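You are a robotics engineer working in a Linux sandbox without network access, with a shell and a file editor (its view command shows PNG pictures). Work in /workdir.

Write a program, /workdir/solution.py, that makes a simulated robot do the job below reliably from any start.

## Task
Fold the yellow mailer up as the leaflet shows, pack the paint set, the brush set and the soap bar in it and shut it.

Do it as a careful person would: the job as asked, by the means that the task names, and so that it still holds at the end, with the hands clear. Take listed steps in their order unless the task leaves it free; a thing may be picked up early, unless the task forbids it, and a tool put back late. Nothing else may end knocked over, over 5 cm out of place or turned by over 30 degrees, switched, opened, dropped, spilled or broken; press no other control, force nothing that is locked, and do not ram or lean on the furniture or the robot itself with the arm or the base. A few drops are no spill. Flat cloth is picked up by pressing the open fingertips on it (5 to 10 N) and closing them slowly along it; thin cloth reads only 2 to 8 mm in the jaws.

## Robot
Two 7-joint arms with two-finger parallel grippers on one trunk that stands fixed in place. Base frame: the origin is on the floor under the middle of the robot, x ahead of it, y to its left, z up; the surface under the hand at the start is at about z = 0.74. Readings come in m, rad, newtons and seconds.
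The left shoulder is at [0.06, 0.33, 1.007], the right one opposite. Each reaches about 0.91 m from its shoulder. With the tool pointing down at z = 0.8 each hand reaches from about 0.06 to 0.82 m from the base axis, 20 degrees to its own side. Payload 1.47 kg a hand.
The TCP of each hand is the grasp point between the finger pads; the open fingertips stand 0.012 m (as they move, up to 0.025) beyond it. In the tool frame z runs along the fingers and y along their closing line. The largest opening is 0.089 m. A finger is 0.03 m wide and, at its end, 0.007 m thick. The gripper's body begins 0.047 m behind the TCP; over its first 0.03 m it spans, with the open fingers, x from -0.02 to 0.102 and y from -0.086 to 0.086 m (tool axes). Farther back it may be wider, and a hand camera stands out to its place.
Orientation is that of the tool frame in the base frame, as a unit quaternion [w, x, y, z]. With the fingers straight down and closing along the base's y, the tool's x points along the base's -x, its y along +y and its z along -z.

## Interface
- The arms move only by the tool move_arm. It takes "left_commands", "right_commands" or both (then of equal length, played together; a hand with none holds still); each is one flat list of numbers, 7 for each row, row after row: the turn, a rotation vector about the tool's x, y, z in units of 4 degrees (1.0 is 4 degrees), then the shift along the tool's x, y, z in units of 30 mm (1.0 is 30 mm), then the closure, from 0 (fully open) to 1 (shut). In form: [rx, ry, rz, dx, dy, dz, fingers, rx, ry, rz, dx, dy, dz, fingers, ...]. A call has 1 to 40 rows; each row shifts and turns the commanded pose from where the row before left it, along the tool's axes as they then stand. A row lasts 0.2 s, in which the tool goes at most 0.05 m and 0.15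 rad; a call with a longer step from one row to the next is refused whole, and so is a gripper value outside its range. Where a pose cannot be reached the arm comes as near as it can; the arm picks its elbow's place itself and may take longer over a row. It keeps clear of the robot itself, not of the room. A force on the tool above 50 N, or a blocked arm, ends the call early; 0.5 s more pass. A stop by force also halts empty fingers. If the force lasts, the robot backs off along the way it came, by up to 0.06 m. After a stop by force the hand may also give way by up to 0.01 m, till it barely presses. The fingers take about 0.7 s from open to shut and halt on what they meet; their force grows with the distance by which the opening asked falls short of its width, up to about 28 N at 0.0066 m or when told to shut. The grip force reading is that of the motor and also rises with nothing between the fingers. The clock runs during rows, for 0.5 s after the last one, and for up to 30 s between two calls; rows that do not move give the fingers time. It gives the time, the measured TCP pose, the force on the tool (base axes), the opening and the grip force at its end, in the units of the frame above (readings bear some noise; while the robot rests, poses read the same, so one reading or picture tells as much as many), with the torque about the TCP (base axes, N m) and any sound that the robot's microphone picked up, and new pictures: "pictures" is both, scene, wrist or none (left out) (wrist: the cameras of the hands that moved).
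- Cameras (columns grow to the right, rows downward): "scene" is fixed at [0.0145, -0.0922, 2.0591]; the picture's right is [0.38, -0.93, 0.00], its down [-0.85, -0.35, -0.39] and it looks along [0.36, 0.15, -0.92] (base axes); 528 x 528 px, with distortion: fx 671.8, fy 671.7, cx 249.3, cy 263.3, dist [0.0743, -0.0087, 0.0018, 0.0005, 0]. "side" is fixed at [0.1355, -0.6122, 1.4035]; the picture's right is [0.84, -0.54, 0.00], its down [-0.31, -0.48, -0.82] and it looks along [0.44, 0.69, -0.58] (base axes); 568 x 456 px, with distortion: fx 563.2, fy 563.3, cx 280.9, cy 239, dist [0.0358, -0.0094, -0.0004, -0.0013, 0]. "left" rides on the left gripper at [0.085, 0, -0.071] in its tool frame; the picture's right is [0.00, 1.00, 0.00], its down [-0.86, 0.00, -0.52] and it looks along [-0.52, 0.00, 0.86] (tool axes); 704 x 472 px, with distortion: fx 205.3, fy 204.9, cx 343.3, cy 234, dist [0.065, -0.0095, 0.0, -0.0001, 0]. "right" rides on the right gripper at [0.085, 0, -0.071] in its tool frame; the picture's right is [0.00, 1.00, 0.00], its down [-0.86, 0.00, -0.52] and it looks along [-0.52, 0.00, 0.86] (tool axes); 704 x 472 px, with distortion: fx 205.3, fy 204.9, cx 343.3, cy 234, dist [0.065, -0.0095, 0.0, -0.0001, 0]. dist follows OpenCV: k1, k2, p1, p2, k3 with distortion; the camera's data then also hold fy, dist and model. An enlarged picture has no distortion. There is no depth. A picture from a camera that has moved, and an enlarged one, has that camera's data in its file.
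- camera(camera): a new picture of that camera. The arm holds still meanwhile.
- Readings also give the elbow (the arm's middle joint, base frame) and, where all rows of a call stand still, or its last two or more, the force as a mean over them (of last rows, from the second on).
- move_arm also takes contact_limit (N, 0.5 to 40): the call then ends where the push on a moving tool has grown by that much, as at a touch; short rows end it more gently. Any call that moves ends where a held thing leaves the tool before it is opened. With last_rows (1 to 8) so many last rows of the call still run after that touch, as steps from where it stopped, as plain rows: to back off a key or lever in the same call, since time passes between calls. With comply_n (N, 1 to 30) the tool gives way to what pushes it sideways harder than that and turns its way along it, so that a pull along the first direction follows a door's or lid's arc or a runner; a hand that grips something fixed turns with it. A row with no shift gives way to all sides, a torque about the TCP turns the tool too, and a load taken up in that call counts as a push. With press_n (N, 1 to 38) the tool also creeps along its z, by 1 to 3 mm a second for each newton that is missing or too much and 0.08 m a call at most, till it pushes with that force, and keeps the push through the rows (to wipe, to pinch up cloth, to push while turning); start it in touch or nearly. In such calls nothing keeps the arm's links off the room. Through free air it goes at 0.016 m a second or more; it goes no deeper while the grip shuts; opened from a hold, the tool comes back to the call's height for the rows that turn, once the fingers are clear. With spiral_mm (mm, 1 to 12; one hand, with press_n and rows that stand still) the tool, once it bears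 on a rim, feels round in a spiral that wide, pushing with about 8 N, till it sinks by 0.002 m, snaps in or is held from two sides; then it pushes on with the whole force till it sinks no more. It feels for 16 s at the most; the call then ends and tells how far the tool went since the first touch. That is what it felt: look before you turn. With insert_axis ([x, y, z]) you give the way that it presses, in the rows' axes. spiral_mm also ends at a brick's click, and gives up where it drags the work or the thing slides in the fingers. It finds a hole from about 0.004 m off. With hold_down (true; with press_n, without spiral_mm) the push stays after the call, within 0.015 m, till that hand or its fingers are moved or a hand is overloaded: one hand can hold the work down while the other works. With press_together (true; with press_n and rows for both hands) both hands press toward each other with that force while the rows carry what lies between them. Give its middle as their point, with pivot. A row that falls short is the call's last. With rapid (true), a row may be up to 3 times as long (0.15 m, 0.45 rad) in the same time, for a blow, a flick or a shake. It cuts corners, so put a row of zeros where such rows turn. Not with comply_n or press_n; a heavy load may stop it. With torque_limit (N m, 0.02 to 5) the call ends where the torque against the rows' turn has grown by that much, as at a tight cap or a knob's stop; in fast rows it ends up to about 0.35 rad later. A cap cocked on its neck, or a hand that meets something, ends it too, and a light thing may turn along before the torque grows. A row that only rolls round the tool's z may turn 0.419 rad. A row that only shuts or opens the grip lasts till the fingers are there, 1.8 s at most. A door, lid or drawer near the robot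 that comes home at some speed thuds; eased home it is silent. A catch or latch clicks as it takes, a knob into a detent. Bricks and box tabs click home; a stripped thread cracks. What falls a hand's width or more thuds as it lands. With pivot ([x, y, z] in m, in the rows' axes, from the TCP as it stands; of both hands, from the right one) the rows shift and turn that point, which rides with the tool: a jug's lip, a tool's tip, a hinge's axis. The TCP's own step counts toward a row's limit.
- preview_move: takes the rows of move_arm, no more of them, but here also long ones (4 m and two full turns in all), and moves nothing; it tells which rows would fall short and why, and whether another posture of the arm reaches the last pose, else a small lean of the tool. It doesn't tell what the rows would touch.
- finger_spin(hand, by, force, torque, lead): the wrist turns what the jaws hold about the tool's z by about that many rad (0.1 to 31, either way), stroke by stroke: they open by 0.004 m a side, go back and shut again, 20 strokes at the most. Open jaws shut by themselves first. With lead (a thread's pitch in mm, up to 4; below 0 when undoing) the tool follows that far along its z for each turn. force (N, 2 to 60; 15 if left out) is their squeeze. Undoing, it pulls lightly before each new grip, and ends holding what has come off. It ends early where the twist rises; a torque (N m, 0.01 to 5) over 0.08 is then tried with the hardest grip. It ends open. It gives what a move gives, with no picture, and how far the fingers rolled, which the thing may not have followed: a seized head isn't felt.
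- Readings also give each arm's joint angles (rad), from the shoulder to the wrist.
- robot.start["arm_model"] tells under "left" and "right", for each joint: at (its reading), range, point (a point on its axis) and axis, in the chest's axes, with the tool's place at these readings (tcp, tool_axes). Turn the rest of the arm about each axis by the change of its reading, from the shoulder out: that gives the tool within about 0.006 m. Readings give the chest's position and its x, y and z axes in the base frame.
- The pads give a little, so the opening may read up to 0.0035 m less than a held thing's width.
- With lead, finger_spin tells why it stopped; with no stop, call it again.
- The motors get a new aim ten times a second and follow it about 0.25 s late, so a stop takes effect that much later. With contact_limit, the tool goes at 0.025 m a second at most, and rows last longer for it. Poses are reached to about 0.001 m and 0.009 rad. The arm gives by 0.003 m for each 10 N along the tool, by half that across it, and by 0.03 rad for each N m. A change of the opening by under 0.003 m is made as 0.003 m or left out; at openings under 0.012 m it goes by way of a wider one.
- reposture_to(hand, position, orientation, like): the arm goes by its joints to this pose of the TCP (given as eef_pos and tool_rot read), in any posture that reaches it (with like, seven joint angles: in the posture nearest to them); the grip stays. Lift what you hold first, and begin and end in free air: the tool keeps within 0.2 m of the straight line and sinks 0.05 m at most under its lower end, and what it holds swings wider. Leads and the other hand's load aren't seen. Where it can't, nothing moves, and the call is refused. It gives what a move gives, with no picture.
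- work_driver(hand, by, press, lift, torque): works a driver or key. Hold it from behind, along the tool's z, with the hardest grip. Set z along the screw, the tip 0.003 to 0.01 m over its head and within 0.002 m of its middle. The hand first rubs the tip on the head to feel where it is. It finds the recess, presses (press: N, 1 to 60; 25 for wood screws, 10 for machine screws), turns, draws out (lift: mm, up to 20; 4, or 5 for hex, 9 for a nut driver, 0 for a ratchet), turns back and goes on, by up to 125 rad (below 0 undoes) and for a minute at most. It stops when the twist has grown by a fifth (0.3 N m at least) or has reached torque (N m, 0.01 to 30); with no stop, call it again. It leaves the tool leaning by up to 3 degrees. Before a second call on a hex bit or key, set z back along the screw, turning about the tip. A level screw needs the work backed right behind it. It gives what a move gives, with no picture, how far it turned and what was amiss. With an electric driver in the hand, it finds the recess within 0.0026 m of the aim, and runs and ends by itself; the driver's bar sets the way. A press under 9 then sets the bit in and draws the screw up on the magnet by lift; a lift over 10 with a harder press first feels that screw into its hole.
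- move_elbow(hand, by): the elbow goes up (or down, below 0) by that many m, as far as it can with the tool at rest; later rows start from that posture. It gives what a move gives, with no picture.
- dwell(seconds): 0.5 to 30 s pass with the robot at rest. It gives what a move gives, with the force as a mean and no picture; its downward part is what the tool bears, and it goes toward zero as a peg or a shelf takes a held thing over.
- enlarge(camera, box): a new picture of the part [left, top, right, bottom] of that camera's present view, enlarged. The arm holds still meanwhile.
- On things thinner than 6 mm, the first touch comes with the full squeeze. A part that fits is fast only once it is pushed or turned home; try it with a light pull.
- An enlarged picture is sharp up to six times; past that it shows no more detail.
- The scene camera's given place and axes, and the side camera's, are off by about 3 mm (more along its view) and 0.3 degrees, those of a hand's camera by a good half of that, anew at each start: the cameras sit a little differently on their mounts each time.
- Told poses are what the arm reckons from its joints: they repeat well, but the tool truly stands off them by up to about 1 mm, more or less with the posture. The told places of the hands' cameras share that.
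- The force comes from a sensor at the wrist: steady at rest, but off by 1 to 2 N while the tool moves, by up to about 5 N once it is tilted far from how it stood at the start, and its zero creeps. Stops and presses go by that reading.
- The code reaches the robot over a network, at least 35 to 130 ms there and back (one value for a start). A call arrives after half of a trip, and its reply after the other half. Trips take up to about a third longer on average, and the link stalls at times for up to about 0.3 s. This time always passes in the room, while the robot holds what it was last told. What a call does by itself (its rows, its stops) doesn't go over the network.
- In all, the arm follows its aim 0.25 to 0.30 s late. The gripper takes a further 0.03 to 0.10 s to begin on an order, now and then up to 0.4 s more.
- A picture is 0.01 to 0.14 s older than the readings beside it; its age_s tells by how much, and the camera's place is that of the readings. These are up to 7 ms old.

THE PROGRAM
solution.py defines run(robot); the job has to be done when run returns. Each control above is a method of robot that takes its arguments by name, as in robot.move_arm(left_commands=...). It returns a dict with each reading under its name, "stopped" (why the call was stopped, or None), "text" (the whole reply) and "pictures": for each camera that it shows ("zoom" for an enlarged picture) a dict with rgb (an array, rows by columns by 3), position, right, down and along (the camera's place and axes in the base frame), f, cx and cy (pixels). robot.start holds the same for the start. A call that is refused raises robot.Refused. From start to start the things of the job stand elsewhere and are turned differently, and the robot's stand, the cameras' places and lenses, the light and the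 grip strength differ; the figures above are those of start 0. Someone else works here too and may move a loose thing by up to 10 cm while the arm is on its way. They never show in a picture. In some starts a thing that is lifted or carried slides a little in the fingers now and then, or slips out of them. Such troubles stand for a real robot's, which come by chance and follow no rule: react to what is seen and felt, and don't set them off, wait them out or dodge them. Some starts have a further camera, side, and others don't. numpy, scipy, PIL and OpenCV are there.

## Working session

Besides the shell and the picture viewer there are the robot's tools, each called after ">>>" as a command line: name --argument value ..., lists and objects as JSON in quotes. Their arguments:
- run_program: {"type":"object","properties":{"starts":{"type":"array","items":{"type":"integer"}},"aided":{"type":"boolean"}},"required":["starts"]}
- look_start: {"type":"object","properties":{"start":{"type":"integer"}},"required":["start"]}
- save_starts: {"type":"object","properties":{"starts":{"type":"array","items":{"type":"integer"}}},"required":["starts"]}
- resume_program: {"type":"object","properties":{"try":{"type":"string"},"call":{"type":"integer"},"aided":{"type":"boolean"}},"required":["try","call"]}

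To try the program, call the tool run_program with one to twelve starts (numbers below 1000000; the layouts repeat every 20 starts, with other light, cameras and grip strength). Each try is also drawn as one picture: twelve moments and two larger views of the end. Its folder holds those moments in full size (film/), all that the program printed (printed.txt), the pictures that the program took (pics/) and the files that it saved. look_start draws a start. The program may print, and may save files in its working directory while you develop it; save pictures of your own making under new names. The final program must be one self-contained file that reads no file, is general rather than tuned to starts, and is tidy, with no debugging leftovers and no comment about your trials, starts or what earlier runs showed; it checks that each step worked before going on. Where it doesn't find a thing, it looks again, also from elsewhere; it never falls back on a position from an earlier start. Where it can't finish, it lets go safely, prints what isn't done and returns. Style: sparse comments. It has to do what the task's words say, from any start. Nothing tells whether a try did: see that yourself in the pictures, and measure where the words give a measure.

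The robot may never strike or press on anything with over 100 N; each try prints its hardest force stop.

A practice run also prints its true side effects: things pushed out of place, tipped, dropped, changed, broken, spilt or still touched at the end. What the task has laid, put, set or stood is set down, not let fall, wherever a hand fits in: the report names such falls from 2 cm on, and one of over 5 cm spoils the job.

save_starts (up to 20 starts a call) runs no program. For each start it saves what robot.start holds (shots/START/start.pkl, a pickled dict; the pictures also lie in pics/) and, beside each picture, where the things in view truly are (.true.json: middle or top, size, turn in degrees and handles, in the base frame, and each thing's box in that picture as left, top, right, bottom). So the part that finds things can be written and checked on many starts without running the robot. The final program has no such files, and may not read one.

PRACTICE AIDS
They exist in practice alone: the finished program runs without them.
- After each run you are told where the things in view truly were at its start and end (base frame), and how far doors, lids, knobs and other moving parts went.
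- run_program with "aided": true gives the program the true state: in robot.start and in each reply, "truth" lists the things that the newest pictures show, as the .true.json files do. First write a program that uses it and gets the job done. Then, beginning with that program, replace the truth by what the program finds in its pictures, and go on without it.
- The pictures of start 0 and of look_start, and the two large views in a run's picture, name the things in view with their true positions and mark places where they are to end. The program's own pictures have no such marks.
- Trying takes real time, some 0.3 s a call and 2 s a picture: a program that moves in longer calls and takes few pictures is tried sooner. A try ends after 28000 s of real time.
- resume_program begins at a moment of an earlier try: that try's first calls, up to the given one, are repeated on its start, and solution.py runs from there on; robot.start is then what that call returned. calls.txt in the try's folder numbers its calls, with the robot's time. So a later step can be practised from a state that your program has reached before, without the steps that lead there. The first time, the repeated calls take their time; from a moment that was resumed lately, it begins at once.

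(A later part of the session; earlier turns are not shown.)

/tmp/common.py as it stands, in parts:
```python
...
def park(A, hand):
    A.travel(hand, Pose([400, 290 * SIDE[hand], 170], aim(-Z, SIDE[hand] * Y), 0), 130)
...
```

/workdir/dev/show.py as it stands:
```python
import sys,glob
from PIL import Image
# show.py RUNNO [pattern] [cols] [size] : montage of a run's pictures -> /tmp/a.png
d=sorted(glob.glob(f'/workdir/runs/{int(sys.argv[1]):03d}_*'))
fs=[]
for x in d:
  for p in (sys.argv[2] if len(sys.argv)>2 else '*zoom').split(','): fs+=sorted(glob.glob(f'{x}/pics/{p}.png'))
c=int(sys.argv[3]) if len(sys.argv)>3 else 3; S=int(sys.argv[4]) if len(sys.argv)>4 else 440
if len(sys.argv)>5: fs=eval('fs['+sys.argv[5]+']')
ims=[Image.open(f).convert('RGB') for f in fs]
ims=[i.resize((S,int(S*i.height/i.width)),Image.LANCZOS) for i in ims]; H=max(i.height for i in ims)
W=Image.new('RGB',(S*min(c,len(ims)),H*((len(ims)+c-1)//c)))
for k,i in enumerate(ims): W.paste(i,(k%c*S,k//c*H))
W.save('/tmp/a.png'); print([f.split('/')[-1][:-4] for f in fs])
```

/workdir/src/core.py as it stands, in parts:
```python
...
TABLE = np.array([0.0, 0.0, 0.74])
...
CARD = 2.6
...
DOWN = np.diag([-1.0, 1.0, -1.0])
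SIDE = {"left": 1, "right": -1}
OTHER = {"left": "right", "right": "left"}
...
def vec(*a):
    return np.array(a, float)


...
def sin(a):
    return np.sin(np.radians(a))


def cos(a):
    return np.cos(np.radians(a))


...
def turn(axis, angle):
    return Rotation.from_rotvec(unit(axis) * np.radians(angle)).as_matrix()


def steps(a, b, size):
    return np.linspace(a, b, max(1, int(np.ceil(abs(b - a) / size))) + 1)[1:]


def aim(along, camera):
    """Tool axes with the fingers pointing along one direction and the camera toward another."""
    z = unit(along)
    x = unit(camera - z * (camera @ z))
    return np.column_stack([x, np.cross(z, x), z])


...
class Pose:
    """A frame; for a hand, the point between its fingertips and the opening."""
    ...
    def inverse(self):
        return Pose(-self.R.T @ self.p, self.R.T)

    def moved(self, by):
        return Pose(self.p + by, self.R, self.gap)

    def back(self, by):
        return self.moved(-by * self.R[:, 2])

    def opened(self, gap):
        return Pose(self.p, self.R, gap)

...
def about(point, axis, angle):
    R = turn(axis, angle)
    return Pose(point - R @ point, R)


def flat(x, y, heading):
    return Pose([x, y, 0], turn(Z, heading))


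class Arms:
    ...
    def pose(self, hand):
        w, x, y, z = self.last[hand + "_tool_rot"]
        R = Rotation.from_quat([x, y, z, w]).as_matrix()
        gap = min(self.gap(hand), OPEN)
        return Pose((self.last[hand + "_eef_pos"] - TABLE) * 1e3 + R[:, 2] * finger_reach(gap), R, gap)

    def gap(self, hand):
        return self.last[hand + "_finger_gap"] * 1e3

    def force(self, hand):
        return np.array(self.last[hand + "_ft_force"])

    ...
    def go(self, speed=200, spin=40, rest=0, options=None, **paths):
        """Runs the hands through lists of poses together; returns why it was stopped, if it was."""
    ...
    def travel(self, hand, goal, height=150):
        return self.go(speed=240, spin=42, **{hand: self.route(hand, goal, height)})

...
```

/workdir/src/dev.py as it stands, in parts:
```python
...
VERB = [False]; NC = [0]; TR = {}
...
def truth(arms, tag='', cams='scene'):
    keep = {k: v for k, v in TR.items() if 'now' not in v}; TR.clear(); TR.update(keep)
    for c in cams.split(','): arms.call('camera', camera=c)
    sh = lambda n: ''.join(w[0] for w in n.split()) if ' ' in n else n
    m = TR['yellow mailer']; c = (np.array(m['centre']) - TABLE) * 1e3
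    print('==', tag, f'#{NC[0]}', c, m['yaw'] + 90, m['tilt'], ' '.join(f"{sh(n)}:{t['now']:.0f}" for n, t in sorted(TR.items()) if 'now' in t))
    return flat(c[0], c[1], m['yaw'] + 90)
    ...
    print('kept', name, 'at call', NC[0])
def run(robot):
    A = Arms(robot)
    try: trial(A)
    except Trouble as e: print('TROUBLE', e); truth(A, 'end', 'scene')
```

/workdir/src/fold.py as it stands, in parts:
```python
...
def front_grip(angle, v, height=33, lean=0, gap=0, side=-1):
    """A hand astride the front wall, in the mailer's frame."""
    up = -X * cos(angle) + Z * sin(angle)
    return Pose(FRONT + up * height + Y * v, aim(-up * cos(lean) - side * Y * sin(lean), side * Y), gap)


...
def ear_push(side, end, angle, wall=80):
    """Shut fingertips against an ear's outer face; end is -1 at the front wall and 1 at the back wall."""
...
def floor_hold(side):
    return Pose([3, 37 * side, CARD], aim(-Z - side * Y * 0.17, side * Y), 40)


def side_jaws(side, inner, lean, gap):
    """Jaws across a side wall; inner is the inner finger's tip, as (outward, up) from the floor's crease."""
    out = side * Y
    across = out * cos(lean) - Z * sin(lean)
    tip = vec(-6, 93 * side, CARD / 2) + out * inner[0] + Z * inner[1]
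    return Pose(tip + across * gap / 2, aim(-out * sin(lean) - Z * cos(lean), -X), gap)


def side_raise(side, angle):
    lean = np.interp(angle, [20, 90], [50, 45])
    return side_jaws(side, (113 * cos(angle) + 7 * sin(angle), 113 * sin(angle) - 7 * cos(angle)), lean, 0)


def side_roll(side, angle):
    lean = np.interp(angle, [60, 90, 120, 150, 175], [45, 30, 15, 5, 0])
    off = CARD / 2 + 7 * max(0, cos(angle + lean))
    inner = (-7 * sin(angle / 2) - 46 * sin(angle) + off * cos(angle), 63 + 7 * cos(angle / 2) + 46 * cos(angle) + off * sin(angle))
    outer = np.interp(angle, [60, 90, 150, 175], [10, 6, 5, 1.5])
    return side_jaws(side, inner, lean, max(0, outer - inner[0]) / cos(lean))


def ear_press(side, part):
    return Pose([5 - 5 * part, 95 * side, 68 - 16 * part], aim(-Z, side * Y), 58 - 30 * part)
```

>>> resume_program --try "024_start0" --call 82 --aided true

```text
start 0: the program ran to its end; ended at 324 s after 34 calls; force stops 0; side effects: kit box left front ear is still touched; kit box left back ear is still touched; kit box right side is still touched; kit box right inner is still touched; picture: runs/028_start0/film.png
truly, at the start (base frame, m): yellow mailer middle [0.45, 0.025, 0.741], turned -92.0 degrees; paint set middle [0.398, 0.343, 0.749], turned -175.0 degrees; yellow mailer inside top [0.454, 0.025, 0.743], turned -92.0 degrees; brush set middle [0.649, -0.24, 0.748], turned -14.0 degrees; soap bar middle [0.6, 0.2, 0.749], turned 167.0 degrees; yellow mailer left wall top middle [0.454, 0.185, 0.741], turned to 0.0 degrees (shut 90.0, open 0.0); yellow mailer left inner wall middle [0.455, 0.219, 0.741], turned to 0.0 degrees (shut 90.0, open 0.0); yellow mailer left outer wall middle [0.453, 0.15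, 0.741], turned to 0.0 degrees (shut 90.0, open 0.0); yellow mailer left front ear middle [0.361, 0.145, 0.741], turned to -0.0 degrees (shut 90.0, open 0.0); yellow mailer right front ear middle [0.354, -0.09, 0.741], turned to -0.0 degrees (shut 90.0, open 0.0); yellow mailer right outer wall middle [0.446, -0.1, 0.741], turned to 0.0 degrees (shut 90.0, open 0.0); yellow mailer right wall top middle [0.445, -0.135, 0.741], turned to 0.0 degrees (shut 90.0, open 0.0); yellow mailer right inner wall middle [0.444, -0.169, 0.741], turned to 0.0 degrees (shut 90.0, open 0.0); yellow mailer left back ear middle [0.545, 0.14, 0.741], turned to 0.0 degrees (shut 90.0, open 0.0); yellow mailer front wall middle [0.357, 0.028, 0.741], turned to 0.0 degrees (shut 90.0, open 0.0); yellow mailer right back ear middle [0.538, -0.095, 0.741], turned to 0.0 degrees (shut 90.0, open 0.0)
truly, at the end (base frame, m): yellow mailer middle [0.423, -0.009, 0.787], turned -90.0 degrees; paint set middle [0.398, 0.343, 0.749], turned -175.0 degrees; yellow mailer inside top [0.427, -0.009, 0.788], turned -90.0 degrees; brush set middle [0.649, -0.24, 0.748], turned -14.0 degrees; soap bar middle [0.59, 0.178, 0.749], turned 148.0 degrees; yellow mailer right wall top middle [0.424, -0.071, 0.882], turned to 75.3 degrees (shut 90.0, open 0.0); yellow mailer right outer wall middle [0.424, -0.085, 0.853], turned to 87.2 degrees (shut 90.0, open 0.0); yellow mailer right inner wall middle [0.424, -0.058, 0.852], turned to 68.2 degrees (shut 90.0, open 0.0); yellow mailer right front ear middle [0.387, -0.081, 0.851], turned to 89.2 degrees (shut 90.0, open 0.0); yellow mailer right back ear middle [0.461, -0.08, 0.852], turned to 89.1 degrees (shut 90.0, open 0.0); yellow mailer left front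 ear middle [0.383, 0.097, 0.778], turned to 63.3 degrees (shut 90.0, open 0.0); yellow mailer left back ear middle [0.463, 0.098, 0.778], turned to 63.0 degrees (shut 90.0, open 0.0); yellow mailer left outer wall middle [0.423, 0.108, 0.747], turned to 13.7 degrees (shut 90.0, open 0.0); yellow mailer left wall top middle [0.423, 0.143, 0.742], turned to 4.8 degrees (shut 90.0, open 0.0); yellow mailer left lid wing middle [0.495, 0.136, 0.861], turned to 1.1 degrees (shut 90.0, open 0.0); yellow mailer left inner wall middle [0.422, 0.177, 0.741], turned to 3.9 degrees (shut 90.0, open 0.0)
truly, parts that move: yellow mailer left wall top turns from 90 (shut) to 0 (open) degrees: 0 at the start, 0 to 4.8 on the way, 4.8 at the end; yellow mailer left inner wall turns from 90 (shut) to 0 (open) degrees: 0 at the start, 0 to 3.9 on the way, 3.9 at the end; yellow mailer left outer wall turns from 90 (shut) to 0 (open) degrees: 0 at the start, -1.6 to 13.7 on the way, 13.7 at the end; yellow mailer left front ear turns from 90 (shut) to 0 (open) degrees: -0 at the start, -0.1 to 149.5 on the way, 63.3 at the end; yellow mailer right front ear turns from 90 (shut) to 0 (open) degrees: -0 at the start, -0.2 to 151.1 on the way, 89.2 at the end; yellow mailer right outer wall turns from 90 (shut) to 0 (open) degrees: 0 at the start, 0 to 93.4 on the way, 87.2 at the end; yellow mailer right wall top turns from 90 (shut) to 0 (open) degrees: 0 at the start, 0 to 90.4 on the way, 75.3 at the end; yellow mailer right inner wall turns from 90 (shut) to 0 (open) degrees: 0 at the start, 0 to 79.7 on the way, 68.2 at the end
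== paddled #3 [423.  18.   1.] 0.0 0 bw:68 fw:80 lbe:78 lfe:82 liw:1 llw:1 low:0 lwt:1 lid:-0 rfe:82 riw:1
[]
== roll85 #11 [423.  18.   1.] 0.0 0 bw:68 fw:78 lbe:78 lfe:82 low:0 lwt:1 rbe:104 rfe:106 riw:35 row:93 rwt:44
 #12 t310 l [427.9 113.   72.9] e[-0.2 -0.1 -0.1] a0.2 F[-0.2 -0.1 -0.2] T[ 0.2 -0.4  0. ] g58.1 
== above #14 [424.  18.   1.] 0.0 0 fw:78 lbe:78 lfe:82 llw:1 low:0 lwt:1 rbe:103 rfe:104 riw:35 row:93 rwt:44
 #15 t313 l [424.4 111.7  54.9] e[ 1.2 -1.3  2.9] a0.4 F[-0.1  0.5  6. ] T[ 0.5 -0.4  0.3] g27.2 
== pressed #17 [424.  18.   1.] 0.0 0 lbe:78 lfe:83 llw:1 low:0 lwt:1 rbe:100 rfe:101 riw:35 rlw:1 row:92 rwt:47
 #18 t316 r [418.1 -54.6  37.3] e[1.  0.7 1.1] a0.4 F[-0.5 -0.1  1.4] T[ 1.  -0.4 -0.1] g51.3 
[]
== roll125 #20 [424.  18.   1.] 0.0 0 fw:84 lbe:77 lfe:82 llw:1 low:0 lwt:1 rbe:89 rfe:89 riw:35 row:88 rwt:86
 #21 t317 r [418.1 -62.7  24.1] e[1.1 0.5 0.5] a0.4 F[-0.9  1.4  1.8] T[ 0.4 -0.2  0.2] g32.0 
[]
== roll155 #23 [424.  17.   1.] 0.0 0 fw:84 lbe:76 lfe:81 llw:1 low:0 lwt:1 rbe:90 rfe:90 riw:60 row:89 rwt:90
 #24 t319 r [418.1 -67.6  23.5] e[1.  3.5 5.3] a1.3 F[-4.2  2.9 11.2] T[ 4.6  0.7 -0.1] g21.1 
[]
== roll180 #26 [424.  17.   1.] 0.0 0 fw:85 lbe:76 lfe:80 llw:1 low:0 lwt:1 rbe:89 rfe:89 riw:74 row:89 rwt:90
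 #27 t320 r [418.2 -67.6  23.5] e[1.1 3.4 5.9] a1.4 F[-4.2  2.9 11.3] T[4.5 0.3 0. ] g20.7 
[]
== pinched #29 [424.  17.   1.] 0.0 0 fw:85 lbe:76 lfe:80 llw:1 low:0 lwt:1 rbe:89 rfe:89 riw:75 row:89 rwt:89
 #30 t323 r [417.4 -70.7  18.3] e[0.3 0.8 0. ] a0.4 F[-0.8  1.1  1. ] T[ 0.3 -0.1  0.2] g29.9 
 #31 t324 r [417.2 -71.8 108.7] e[ 0.1 -0.2  0.3] a0.2 F[-0.7 -1.  -0.3] T[ 0.  -0.5  0.3] g30.9 
== free #34 [423.  -9.  47.] 0.0 22 lbe:63 lfe:63 liw:4 llw:1 low:14 lwt:5 rbe:89 rfe:89 riw:68 row:87 rwt:75
```

```bash
cd /workdir; cat >> /tmp/common.py <<'E'
def snd(A): return [l for l in A.last['text'].split('\n') if 'sound' in l or 'click' in l or 'heard' in l]
E
(cat /tmp/common.py; cat <<'E'
def trial(A):
    box = flat(424, 17, 0); VERB[0] = True; k = -1
    J = lambda v, z, gap: box @ side_jaws(k, (v, z - 1.3), 0, gap)
    A.go(right=J(-27, 10, 31), speed=30, rest=1); truth(A, 'low', 'right')
    A.go(right=J(-22, 11, 24), speed=30, rest=1); truth(A, 'low2', 'right')
    A.go(right=J(-9, 11, 10), speed=10, rest=3); print(snd(A), A.last['right_grip_force']); truth(A, 'pinch', 'right')
    A.go(right=J(-4, 11, 0), speed=10, rest=3); print(snd(A), A.last['right_grip_force']); truth(A, 'pinch0', 'right')
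    A.go(right=J(-4, 15, 0), speed=10, rest=3); print(snd(A)); truth(A, 'lift', 'right')
    A.go(right=J(-4, 7, 0), speed=10, rest=3); print(snd(A)); truth(A, 'down', 'right')
    A.go(right=J(-25, 11, 32), speed=20, rest=3); print(snd(A)); truth(A, 'open', 'right')
    print(A.last['text'])
E
) | ./mk
```

```text
(no output)
```

>>> resume_program --try "028_start0" --call 105 --aided true

```text
start 0: the program ran to its end; ended at 329 s after 14 calls; force stops 0; side effects: kit box left front ear is still touched; kit box left back ear is still touched; picture: runs/029_start0/film.png
truly, at the start (base frame, m): yellow mailer middle [0.45, 0.025, 0.741], turned -92.0 degrees; paint set middle [0.398, 0.343, 0.749], turned -175.0 degrees; yellow mailer inside top [0.454, 0.025, 0.743], turned -92.0 degrees; brush set middle [0.649, -0.24, 0.748], turned -14.0 degrees; soap bar middle [0.6, 0.2, 0.749], turned 167.0 degrees; yellow mailer left wall top middle [0.454, 0.185, 0.741], turned to 0.0 degrees (shut 90.0, open 0.0); yellow mailer left inner wall middle [0.455, 0.219, 0.741], turned to 0.0 degrees (shut 90.0, open 0.0); yellow mailer left outer wall middle [0.453, 0.15, 0.741], turned to 0.0 degrees (shut 90.0, open 0.0); yellow mailer left front ear middle [0.361, 0.145, 0.741], turned to -0.0 degrees (shut 90.0, open 0.0); yellow mailer right front ear middle [0.354, -0.09, 0.741], turned to -0.0 degrees (shut 90.0, open 0.0); yellow mailer right outer wall middle [0.446, -0.1, 0.741], turned to 0.0 degrees (shut 90.0, open 0.0); yellow mailer right wall top middle [0.445, -0.135, 0.741], turned to 0.0 degrees (shut 90.0, open 0.0); yellow mailer right inner wall middle [0.444, -0.169, 0.741], turned to 0.0 degrees (shut 90.0,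 open 0.0); yellow mailer left back ear middle [0.545, 0.14, 0.741], turned to 0.0 degrees (shut 90.0, open 0.0); yellow mailer front wall middle [0.357, 0.028, 0.741], turned to 0.0 degrees (shut 90.0, open 0.0); yellow mailer right back ear middle [0.538, -0.095, 0.741], turned to 0.0 degrees (shut 90.0, open 0.0)
truly, at the end (base frame, m): yellow mailer middle [0.424, 0.017, 0.741], turned -90.0 degrees; paint set middle [0.398, 0.343, 0.749], turned -175.0 degrees; yellow mailer inside top [0.428, 0.017, 0.743], turned -90.0 degrees; brush set middle [0.649, -0.24, 0.748], turned -14.0 degrees; soap bar middle [0.59, 0.178, 0.749], turned 148.0 degrees; yellow mailer right inner wall middle [0.424, -0.069, 0.776], turned to 106.7 degrees (shut 90.0, open 0.0); yellow mailer right outer wall middle [0.424, -0.076, 0.773], turned to 89.8 degrees (shut 90.0, open 0.0); yellow mailer right front ear middle [0.388, -0.073, 0.774], turned to 89.6 degrees (shut 90.0, open 0.0); yellow mailer right wall top middle [0.424, -0.073, 0.806], turned to 72.3 degrees (shut 90.0, open 0.0); yellow mailer right back ear middle [0.46, -0.073, 0.774], turned to 89.6 degrees (shut 90.0, open 0.0); yellow mailer left front ear middle [0.387, 0.112, 0.774], turned to 79.9 degrees (shut 90.0, open 0.0); yellow mailer left back ear middle [0.461, 0.115, 0.773], turned to 74.9 degrees (shut 90.0, open 0.0); yellow mailer left outer wall middle [0.424, 0.142, 0.742], turned to 0.8 degrees (shut 90.0, open 0.0); yellow mailer left lid wing middle [0.494, 0.123, 0.865], turned to 1.1 degrees (shut 90.0, open 0.0); yellow mailer left wall top middle [0.424, 0.177, 0.742], turned to 0.7 degrees (shut 90.0, open 0.0); yellow mailer front wall middle [0.36, 0.017, 0.773], turned to 85.9 degrees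 (shut 90.0, open 0.0)
truly, parts that move: yellow mailer left wall top turns from 90 (shut) to 0 (open) degrees: 0 at the start, 0 to 0.7 on the way, 0.7 at the end; yellow mailer left inner wall turns from 90 (shut) to 0 (open) degrees: 0 at the start, 0 to 0.9 on the way, 0.9 at the end; yellow mailer left outer wall turns from 90 (shut) to 0 (open) degrees: 0 at the start, 0 to 0.8 on the way, 0.8 at the end; yellow mailer left front ear turns from 90 (shut) to 0 (open) degrees: -0 at the start, -0 to 82.7 on the way, 79.9 at the end; yellow mailer right front ear turns from 90 (shut) to 0 (open) degrees: -0 at the start, -0 to 106.3 on the way, 89.6 at the end; yellow mailer right outer wall turns from 90 (shut) to 0 (open) degrees: 0 at the start, 0 to 93.4 on the way, 89.8 at the end; yellow mailer right wall top turns from 90 (shut) to 0 (open) degrees: 0 at the start, 0 to 91 on the way, 72.3 at the end; yellow mailer right inner wall turns from 90 (shut) to 0 (open) degrees: 0 at the start, 0 to 110.2 on the way, 106.7 at the end
 #1 t319 r [418.  -64.2   9.9] e[ 0.   0.3 -0.2] a0.2 F[-0.3  0.8  1.5] T[ 0.6 -0.3  0.2] g32.0 
== low #2 [424.  17.   1.] 0.0 0 fw:84 lbe:76 lfe:80 llw:1 low:0 lwt:1 rbe:90 rfe:90 riw:69 row:89 rwt:91
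 #3 t320 r [417.3 -65.9  10.6] e[-0.8  0.2 -0.4] a0.3 F[-0.6  1.4 -0.2] T[ 0.7 -0.8  0. ] g25.5 
== low2 #4 [424.  16.   2.] 0.0 0 fw:85 lbe:75 lfe:80 llw:1 low:0 lwt:1 rbe:89 rfe:89 riw:72 row:89 rwt:91
 #5 t322 r [417.7 -72.4  11. ] e[-0.3 -0.4  0. ] a0.2 F[-0.1 -1.6  0. ] T[ 0.6 -0.2  0. ] g10.9 
[] 6.5
== pinch #6 [424.  17.   2.] 0.0 0 fw:86 lbe:74 lfe:79 llw:1 low:0 lwt:1 rbe:90 rfe:90 riw:109 row:90 rwt:70
 #7 t324 r [417.7 -72.5  10.9] e[-0.3 -0.5  0.4] a0.1 F[-0.7 -1.5  2.4] T[0.1 0.2 0. ] g9.2 
[] 21.8
== pinch0 #8 [424.  17.   1.] 0.0 0 fw:86 lbe:75 lfe:80 llw:1 low:0 lwt:1 rbe:90 rfe:90 riw:110 row:90 rwt:70
 #9 t325 r [417.7 -72.5  13.3] e[-0.3 -0.3 -1.2] a0.5 F[-0.6 -1.  -1.7] T[-1.4 -2.7 -0.6] g9.2 
[]
== lift #10 [424.  17.   3.] 0.0 1 fw:86 lbe:75 lfe:80 llw:1 low:1 lwt:1 rbe:90 rfe:90 riw:110 row:90 rwt:70
 #11 t327 r [418.  -72.5  10.8] e[ 0.  -0.5  4.3] a0.1 F[-5.1 -3.8 12.2] T[-0.8  0.6  0.6] g9.2 
[]
== down #12 [424.  17.   1.] 0.0 0 fw:86 lbe:75 lfe:80 llw:1 low:1 lwt:1 rbe:90 rfe:90 riw:110 row:90 rwt:70
 #13 t329 r [418.1 -67.   10.2] e[ 0.1  0.  -0.8] a0.0 F[-0.4 -0.1 -0.4] T[ 0.2 -0.5  0. ] g32.3 
[]
== open #14 [424.  17.   1.] 0.0 0 fw:86 lbe:75 lfe:80 llw:1 low:1 lwt:1 rbe:90 rfe:90 riw:107 row:90 rwt:72
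taken
```

```bash
cd /workdir; (cat /tmp/common.py; cat <<'E'
def trial(A):
    box = flat(424, 17, 0); VERB[0] = True; k = -1
    A.go(right=A.aimed['right'].back(70), speed=80); truth(A, 'out', 'right')
    A.go(left=A.aimed['left'].back(60)); park(A, 'left'); truth(A, 'holder off', 'scene,right')
    T = lambda z: box @ Pose([-4, 89 * k, z], aim(-Z, -X), 0)
    A.go(right=T(80), rest=2)
    for z in (66, 62, 58, 54):
        A.go(right=T(z), speed=10, rest=1); print([(k, v) for k, v in A.last.items() if 'sound' in k or 'heard' in k], snd(A)); truth(A, f'z{z}', 'right')
    A.go(right=T(120)); print(A.last['text'])
    A.travel('right', Pose([330, -60, 190], aim(-Z + X * .3, -X), 60), 100)
    truth(A, 'free', 'side,right,scene')
E
) | ./mk
```

```text
(no output)
```

>>> resume_program --try "029_start0" --call 119 --aided true

```text
start 0: the program ran to its end; ended at 353 s after 21 calls; force stops 0; side effects: none; picture: runs/030_start0/film.png
truly, at the start (base frame, m): yellow mailer middle [0.45, 0.025, 0.741], turned -92.0 degrees; paint set middle [0.398, 0.343, 0.749], turned -175.0 degrees; yellow mailer inside top [0.454, 0.025, 0.743], turned -92.0 degrees; brush set middle [0.649, -0.24, 0.748], turned -14.0 degrees; soap bar middle [0.6, 0.2, 0.749], turned 167.0 degrees; yellow mailer left wall top middle [0.454, 0.185, 0.741], turned to 0.0 degrees (shut 90.0, open 0.0); yellow mailer left inner wall middle [0.455, 0.219, 0.741], turned to 0.0 degrees (shut 90.0, open 0.0); yellow mailer left outer wall middle [0.453, 0.15, 0.741], turned to 0.0 degrees (shut 90.0, open 0.0); yellow mailer left front ear middle [0.361, 0.145, 0.741], turned to -0.0 degrees (shut 90.0, open 0.0); yellow mailer right front ear middle [0.354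, -0.09, 0.741], turned to -0.0 degrees (shut 90.0, open 0.0); yellow mailer right outer wall middle [0.446, -0.1, 0.741], turned to 0.0 degrees (shut 90.0, open 0.0); yellow mailer right wall top middle [0.445, -0.135, 0.741], turned to 0.0 degrees (shut 90.0, open 0.0); yellow mailer right inner wall middle [0.444, -0.169, 0.741], turned to 0.0 degrees (shut 90.0, open 0.0); yellow mailer left back ear middle [0.545, 0.14, 0.741], turned to 0.0 degrees (shut 90.0, open 0.0); yellow mailer front wall middle [0.357, 0.028, 0.741], turned to 0.0 degrees (shut 90.0, open 0.0); yellow mailer right back ear middle [0.538, -0.095, 0.741], turned to 0.0 degrees (shut 90.0, open 0.0)
truly, at the end (base frame, m): yellow mailer middle [0.424, 0.017, 0.741], turned -90.0 degrees; paint set middle [0.398, 0.343, 0.749], turned -175.0 degrees; yellow mailer inside top [0.428, 0.017, 0.743], turned -90.0 degrees; brush set middle [0.649, -0.24, 0.748], turned -14.0 degrees; soap bar middle [0.59, 0.178, 0.749], turned 148.0 degrees; yellow mailer right wall top middle [0.424, -0.073, 0.804], turned to 90.6 degrees (shut 90.0, open 0.0); yellow mailer tuck flap middle [0.495, 0.017, 0.952], turned to 0.0 degrees (shut 90.0, open 0.0); yellow mailer right lid wing middle [0.491, -0.088, 0.865], turned to 0.6 degrees (shut 90.0, open 0.0); yellow mailer front wall middle [0.361, 0.017, 0.773], turned to 87.7 degrees (shut 90.0, open 0.0); yellow mailer left lid wing middle [0.49, 0.123, 0.865], turned to 1.0 degrees (shut 90.0, open 0.0); yellow mailer lid middle [0.491, 0.017, 0.864], turned to -0.5 degrees (shut 90.0, open 0.0); yellow mailer right inner wall middle [0.424, -0.069, 0.773], turned to 88.8 degrees (shut 90.0, open 0.0); yellow mailer right outer wall middle [0.424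, -0.076, 0.773], turned to 89.5 degrees (shut 90.0, open 0.0); yellow mailer left inner wall middle [0.424, 0.211, 0.744], turned to 0.9 degrees (shut 90.0, open 0.0); yellow mailer left wall top middle [0.424, 0.177, 0.742], turned to 0.7 degrees (shut 90.0, open 0.0); yellow mailer left front ear middle [0.388, 0.112, 0.773], turned to 79.4 degrees (shut 90.0, open 0.0)
truly, parts that move: yellow mailer left wall top turns from 90 (shut) to 0 (open) degrees: 0 at the start, 0 to 0.7 on the way, 0.7 at the end; yellow mailer left inner wall turns from 90 (shut) to 0 (open) degrees: 0 at the start, 0 to 0.9 on the way, 0.9 at the end; yellow mailer left outer wall turns from 90 (shut) to 0 (open) degrees: 0 at the start, 0 to 0.8 on the way, 0.8 at the end; yellow mailer left front ear turns from 90 (shut) to 0 (open) degrees: -0 at the start, -0 to 80.6 on the way, 79.4 at the end; yellow mailer right front ear turns from 90 (shut) to 0 (open) degrees: -0 at the start, -0 to 90 on the way, 89.5 at the end; yellow mailer right outer wall turns from 90 (shut) to 0 (open) degrees: 0 at the start, 0 to 90.4 on the way, 89.5 at the end; yellow mailer right wall top turns from 90 (shut) to 0 (open) degrees: 0 at the start, 0 to 91.7 on the way, 90.6 at the end; yellow mailer right inner wall turns from 90 (shut) to 0 (open) degrees: 0 at the start, 0 to 110.2 on the way, 88.8 at the end
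0 lbe:75 lfe:80 llw:1 low:1 lwt:1 lid:-0 rfe:90 riw:106 rlw:1 row:90 rwt:73
 #3 t332 l [422.5 111.8 112.1] e[-0.3 -0.6 -1.2] a0.1 F[-0.3 -0.3 -0.6] T[ 0.6 -0.4 -0.2] g27.2 
 #4 t334 l [400.6 290.1 168.9] e[ 0.7  0.1 -1.1] a0.2 F[-0.2 -0.3 -0.4] T[ 0.3 -0.4  0. ] g0.0 
== holder off #6 [424.  17.   1.] 0.0 0 bw:86 fw:85 lbe:74 lfe:79 lid:-0 rfe:90 riw:106 rlw:1 row:90 rwt:73 tf:0
 #7 t335 r [419.4 -71.4  80.4] e[-0.6  0.6  0.4] a0.0 F[-0.2  0.1 -0.1] T[-0.2 -0.3  0. ] g0.0 
 #8 t337 r [420.  -71.3  67.4] e[0.  0.7 1.4] a0.0 F[-1.   0.1  2.6] T[ 0.3 -0.6  0.1] g0.0 
[] []
== z66 #9 [424.  18.   1.] 0.0 0 bw:84 fw:84 lbe:74 lfe:79 lid:-0 rfe:90 riw:103 rlw:1 row:90 rwt:76 tf:0
 #10 t338 r [419.6 -70.8  66.8] e[-0.4  1.2  4.8] a0.2 F[-2.2 -0.6  9.8] T[ 0.3 -0.1  0.1] g0.0 
[] []
== z62 #11 [424.  18.   1.] 0.0 0 bw:84 fw:84 lbe:74 lfe:79 lid:-0 rfe:90 riw:99 rlw:1 row:90 rwt:80 tf:0
 #12 t340 r [419.8 -70.   66.1] e[-0.2  1.9  8.1] a0.2 F[-6.  -0.3 17.9] T[ 0.1  1.1 -0.1] g0.0 
[] []
== z58 #13 [424.  18.   1.] 0.0 0 bw:88 fw:88 lbe:74 lfe:79 lid:-0 rfe:90 riw:94 rlw:1 row:90 rwt:85 tf:0
 #14 t341 r [419.8 -69.6  65.4] e[-0.2  2.3 11.4] a0.2 F[-9.5 -1.5 26. ] T[-0.1  1.7 -0.1] g0.0 
[] []
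== z54 #15 [424.  18.   1.] 0.0 0 bw:88 fw:88 lbe:74 lfe:79 lid:-0 rfe:90 riw:89 rlw:1 row:90 rwt:92 tf:0
 #16 t342 r [419.1 -71.5 119.9] e[-0.9  0.5 -0.1] a0.1 F[-0.2 -0.2  0. ] T[ 0.2 -0.3  0. ] g0.0 
clock: 342.2
left_eef_pos: [0.4009, 0.2901, 0.9333]
left_tool_rot: [-0.002, 0.708, 0.706, -0.001]
left_ft_force: [-0.3, -0.3, 0.0]
left_torque: [0.04, -0.04, -0.01]
left_finger_gap: 0.0
left_grip_force: 22.8
left_joint angles: [-2.004, 0.66, 2.231, 2.494, -0.557, 1.159, 2.161]
left_elbow: [0.033, 0.4871, 1.2579]
right_eef_pos: [0.4191, -0.0715, 0.8842]
right_tool_rot: [0.001, 0.0, 1.0, 0.0]
right_ft_force: [-0.2, -0.2, 0.0]
right_torque: [0.02, -0.03, 0.0]
right_finger_gap: 0.0
right_grip_force: 21.4
right_joint angles: [2.056, 0.934, -1.674, 2.194, 0.984, 1.285, 3.056]
right_elbow: [-0.002, -0.1001, 1.1861]
right joints allow a turn about the tool's z of: [0.0, -6.283]
chest position: [-0.0001, 0.0001, 1.0071]
chest axes: [[1.0, 0.0, 0.0], [0.0, 1.0, 0.0], [0.0, 0.0, 1.0]]
 #17 t351 r [340.6 -61.2 180.5] e[-1.4  0.6 -0.1] a0.4 F[-0.3  0.4 -0.5] T[-0.7 -0.6 -0.1] g52.0 
 #18 t353 r [328.8 -58.7 190.4] e[-1.2  1.4  0.3] a0.2 F[-0.1  0.4 -0.6] T[-0.6 -0.4 -0.1] g60.5 
== free #21 [424.  17.   1.] 0.0 0 fw:88 lfe:79 liw:1 llw:1 lwt:1 lid:-0 rfe:90 riw:89 rlw:1 row:90 rwt:91 tf:0
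```

```bash
cd /workdir
ls runs/030_start0/pics | tail -6; python3 dev/show.py 30 '138_side,139_right,140_scene' 3 600
```

```text
165_side.json
165_side.png
166_right.json
166_right.png
167_scene.json
167_scene.pngTraceback (most recent call last):
  File "/workdir/dev/show.py", line 11, in <module>
    ims=[i.resize((S,int(S*i.height/i.width)),Image.LANCZOS) for i in ims]; H=max(i.height for i in ims)
                                                                              ~~~^^^^^^^^^^^^^^^^^^^^^^^
ValueError: max() iterable argument is empty
```

View /tmp/a.png

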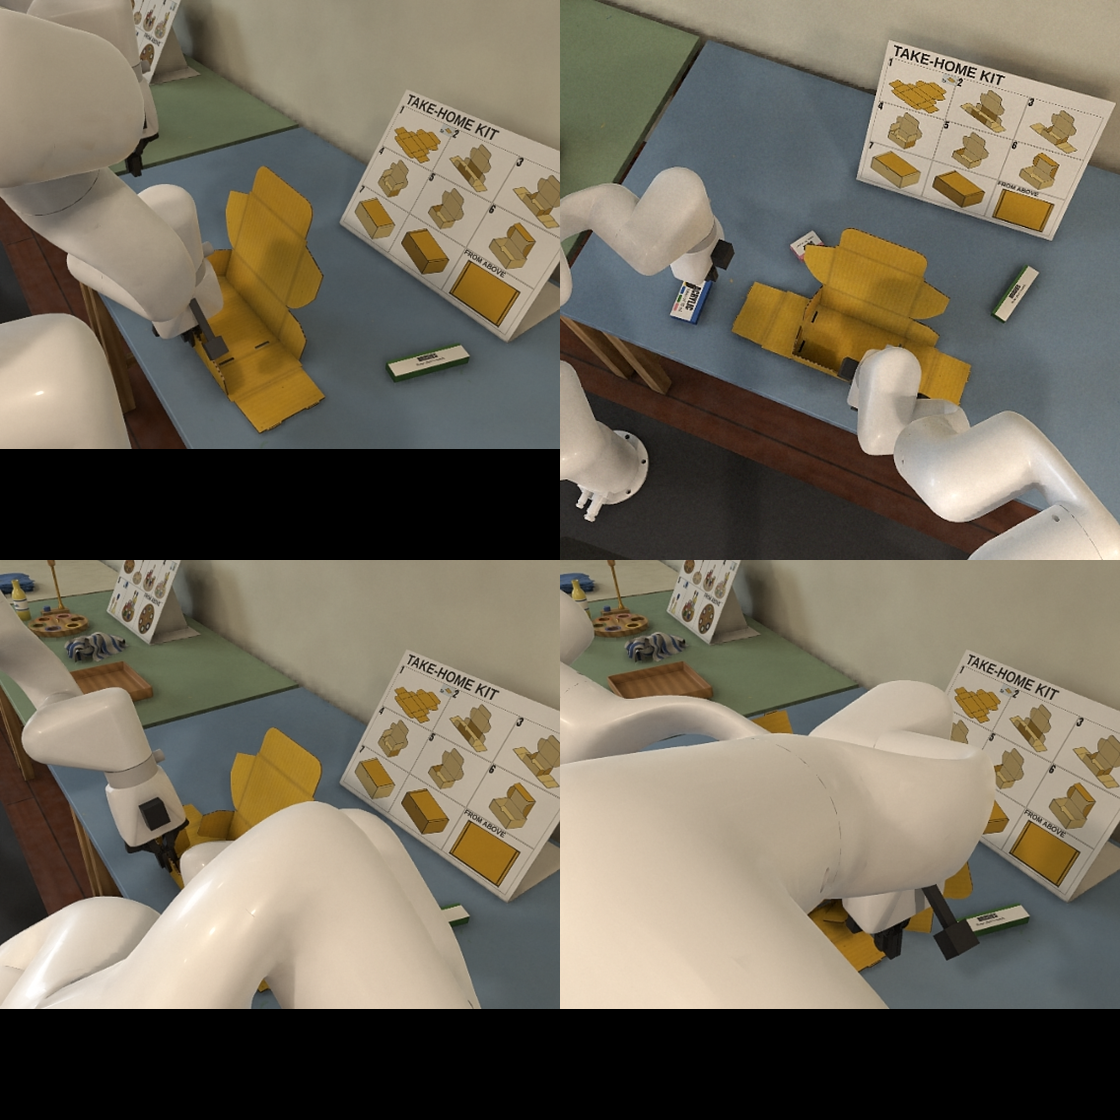

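```bash
cd /workdir; python3 dev/show.py 30 '165_side,166_right' 2 640; tail -3 runs/030_start0/calls.txt; grep -n "taken\|sound" -r runs/030_start0/printed.txt | head -3
```

```text
['165_side', '166_right']
138 352.9 s camera
139 353.0 s camera
140 353.1 s camera
```

View /tmp/a.png

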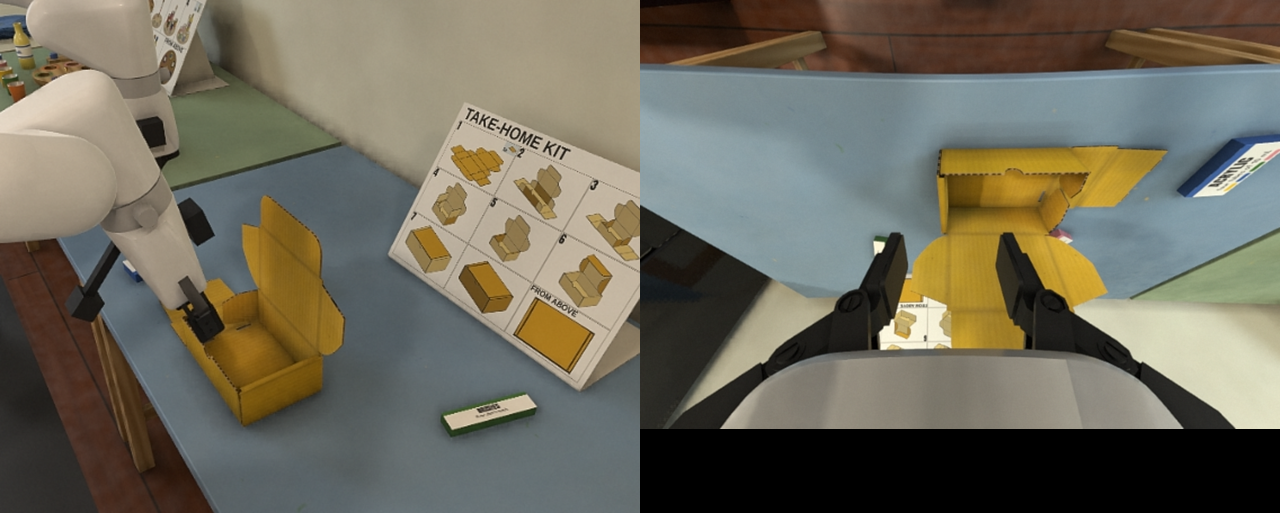

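```bash
cd /workdir
cat >> src/fold.py <<'E'


def side_pinch(side, middle, gap):
    return side_jaws(side, (middle - gap / 2, 9.5), 0, gap)


LID = vec(61.5, 0, 63 + CARD / 2)


def lid_frame(angle):
    """x runs from the lid's hinge to its front, z out of its outer face; the angle is 0 upright and 90 shut."""
    along = Z * cos(angle) - X * sin(angle)
    return Pose(LID, np.column_stack([along, -Y, np.cross(along, -Y)]))


def wing_grip(side, fold, lid, gap=0):
    frame = lid_frame(lid)
    along, outer = frame.R[:, 0], frame.R[:, 2]
    out = side * Y * cos(fold) - outer * sin(fold)
    return Pose(LID + side * Y * 82.7 + along * 80 + out * 30, aim(-along, out), gap)


def tuck_frame(lid, fold):
    return Pose(lid_frame(lid) @ vec(119.5, 0, 0), lid_frame(lid + fold).R)


def tuck_grip(lid, fold, gap=0):
    return tuck_frame(lid, fold) @ Pose([32, -60, 0], aim(Y, -X), gap)


def tuck_jaws(lid, fold):
    """One fingertip on the lid and the other on the tuck flap."""
    back = lid_frame(lid) @ vec(86, -10, CARD / 2)
    front = tuck_frame(lid, fold) @ vec(38, -10, CARD / 2)
    return Pose((back + front) / 2, aim(np.cross(back - front, -Y), Y), np.linalg.norm(back - front))


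def rim_hold(side):
    return Pose([0, 103 * side, 63], aim(-Z - side * Y * 0.27, side * Y), 64)
E
cat > src/job.py <<'E'


class Folder(Arms):
    def move(self, hand, path, **how):
        """A move along poses given in the mailer's frame."""
        path = path if isinstance(path, list) else [path]
        return self.go(**{hand: [self.box @ p for p in path]}, **how)

    def approach(self, hand, pose, by=25, height=120, speed=60):
        self.travel(hand, (self.box @ pose).back(by), height)
        self.move(hand, pose, speed=speed)

    def leave(self, hand, by=60, gap=None):
        if gap is not None:
            self.go(**{hand: self.aimed[hand].opened(gap)}, rest=1)
        self.holding.discard(hand)
        self.go(**{hand: self.aimed[hand].back(by)}, speed=120)

    def park(self, hand):
        self.travel(hand, Pose([400, 380 * SIDE[hand], 200], aim(-Z, SIDE[hand] * Y), 0), 130)

    def press(self, hand, force):
        for _ in range(4):
            missing = force - self.force(hand)[2]
            if missing > 3:
                self.go(**{hand: self.aimed[hand].moved(-Z * missing / 2.8)}, speed=20, rest=1)

    def take_front(self, hand, angle=84):
        grip = front_grip(angle, 42 * SIDE[hand], lean=12, gap=40, side=SIDE[hand])
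        self.approach(hand, grip, 50, speed=120)
        self.move(hand, grip.opened(0), rest=3)

    def fold_ears(self, hand):
        side = SIDE[hand]
        for end, most in ((1, 157), (-1, 150)):
            self.approach(hand, ear_push(side, end, -20), 60, 110, 100)
            self.move(hand, [ear_push(side, end, a) for a in steps(-20, most, 12)], speed=70, rest=10)
            eased = ear_push(side, end, most - 30)
            self.move(hand, [eased, eased.back(70)], speed=100)

    def crease_side(self, hand):
        """Rolls the mailer onto the far side flap, so that the flap stays off the table."""
        side = -SIDE[hand]
        grip = self.box.inverse() @ self.aimed[hand]
        rolls = [about(vec(0, 93 * side, 0), -side * X, a) @ grip for a in np.linspace(0, 60, 9)]
        self.move(hand, rolls[1:], speed=120, rest=5)
        self.move(hand, rolls[-2::-1], speed=120)

    def roll_side(self, hand, braced):
        side, holder = SIDE[hand], OTHER[hand]
        self.approach(holder, floor_hold(-side), 10, 110, 25)
        self.press(holder, 18)
        first = side_raise(side, 10).moved(side * Y * 30)
        self.travel(hand, self.box @ first.moved(Z * 25), 110)
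        self.move(hand, [first] + [side_raise(side, a) for a in np.arange(10, 91, 10)], speed=70)
        self.move(hand, [side_roll(side, a) for a in steps(0, 85, 10)], speed=40)
        if not braced:
            self.travel(holder, self.box @ ear_press(-side, 0).moved(Z * 5), 90)
            self.move(holder, [ear_press(-side, t) for t in np.linspace(0, 1, 6)], speed=15)
        self.move(hand, [side_roll(side, a) for a in steps(85, 155, 10)] + [side_pinch(side, -11.5, 31)], speed=40)
        self.move(hand, [side_pinch(side, -4 - max(gap - 10, 0) * 0.4, gap) for gap in (24, 20, 16, 12, 8, 0)], rest=3)
        self.note("pinched", hand)
        self.move(hand, side_pinch(side, -9, 32), speed=30)
        self.leave(hand, 70)
        self.leave(holder, 70)
        self.move(hand, [Pose([-4, 89 * side, z], DOWN, 0) for z in (82, 80, 78, 76, 66)], speed=30)
        self.press(hand, 34)
        self.note("seated", hand)
        self.leave(hand, 50)

    def fold_wings(self):
        for hand, side in SIDE.items():
            self.approach(hand, wing_grip(side, 0, 0, 50), 50, 250)
        both = lambda pairs: {h: [self.box @ wing_grip(s, *p) for p in pairs] for h, s in SIDE.items()}
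        self.go(**both([(0, 0)]), rest=4)
        self.note("wings gripped", "left", "right")
        self.go(**both([(a, 0) for a in steps(0, 97, 8)]), speed=80)
        self.note("wings folded", "left", "right")
        self.go(**both([(97, a) for a in steps(0, 55, 5)]), speed=80, rest=10)
        self.note("lid lowered", "left", "right")
        self.go(**{h: self.aimed[h].opened(16) for h in SIDE}, rest=1)
        self.go(**{h: self.aimed[h].back(50) for h in SIDE}, speed=80)
E
python3 - <<'E'
s=open('/workdir/src/dev.py').read()
i=s.index('def run(robot)')
s=s[:i]+'''def _note(s, tag, *hands):
    if hands: print('  ', tag, *[f"{h[0]} {(s.box.inverse() @ s.pose(h)).p} g{s.gap(h):.1f} F{s.force(h)}" for h in hands], *[l for l in s.last['text'].split('\\n') if re.search('sound|click|heard|thud', l)])
    if NOTE[0]: truth(s, tag, NOTE[0])
NOTE = ['scene']; Arms.note = _note
def item(name):
    t = TR[name]; c = (np.array(t['centre']) - TABLE) * 1e3
    return flat(c[0], c[1], t['yaw'])
def run(robot):
    A = Folder(robot)
    try: trial(A)
    except Trouble as e: print('TROUBLE', e); truth(A, 'end', 'scene')
'''
open('/workdir/src/dev.py','w').write(s)
E
sed -i 's#src/fold.py src/dev.py#src/fold.py src/job.py src/dev.py#' mk
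cat > /tmp/common.py <<'E'
def pick(A, hand, name, width):
    it = item(name); k = SIDE[hand]
    cam = it.R[:, 0] * np.sign(it.R[:, 0] @ vec(1, .6 * k, 0))
    g = Pose(it.p + Z * 8, aim(-Z, cam), width + 24)
    A.travel(hand, g.back(40), 130); A.go(**{hand: g}, speed=60); F = A.force(hand)
    A.go(**{hand: g.opened(width - 3)}, rest=4); print('grip', name, A.gap(hand), A.last[hand + '_grip_force'])
    A.go(**{hand: A.aimed[hand].back(40)}, rest=3); print('weight', A.force(hand) - F)
def shove(A, hand, name, width, to):
    pick(A, hand, name, width)
    d = Pose(vec(*to, 8.5), A.aimed[hand].R, width - 3)
    A.travel(hand, d.back(15), 50); A.go(**{hand: d}, speed=40, rest=1)
    A.leave(hand, 80, width + 20)
E
(cat /tmp/common.py; cat <<'E'
def trial(A):
    A.box = truth(A, 'start')
    shove(A, 'left', 'paint set', 52, (580, 420)); A.park('left')
    A.take_front('right', 88); A.crease_side('right'); A.leave('right', 60, 30)
    A.box = truth(A, 'paddled')
    A.roll_side('left', True)
    A.park('left'); A.park('right')
    A.box = truth(A, 'built', 'side,scene')
    for name, w, hand, u, v, tilt in (('paint set', 52, 'left', 22, 22, 18), ('soap bar', 56, 'left', 21, -49, 18), ('brush set', 30, 'right', -26, 0, -9)):
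        k = SIDE[hand]
        if name == 'soap bar': TR[name] = dict(TR[name], yaw=TR[name]['yaw'] + 90)
        pick(A, hand, name, w)
        R = turn(-Y, tilt) @ aim(-Z, k * Y)
        d = Pose(vec(u + 8 * -sin(tilt), v, CARD + 8 * cos(tilt) + w / 2 * sin(abs(tilt))), R, w - 3)
        VERB[0] = True
        A.travel(hand, A.box @ d.moved(Z * 70 - X * max(u, 0) * .5), 110)
        A.move(hand, d.moved(Z * 15), speed=60)
        print(A.move(hand, d.moved(-Z * 2), speed=25, options=dict(contact_limit=4)))
        A.go(**{hand: A.aimed[hand].opened(w + 6)}, rest=2)
        A.leave(hand, 80); VERB[0] = False
        A.park(hand)
        A.box = truth(A, name, 'scene'); t = TR[name]; print(A.box.inverse() @ ((np.array(t['centre']) - TABLE) * 1e3), t['yaw'], t['tilt'])
E
) | ./mk
```

```text
(no output)
```

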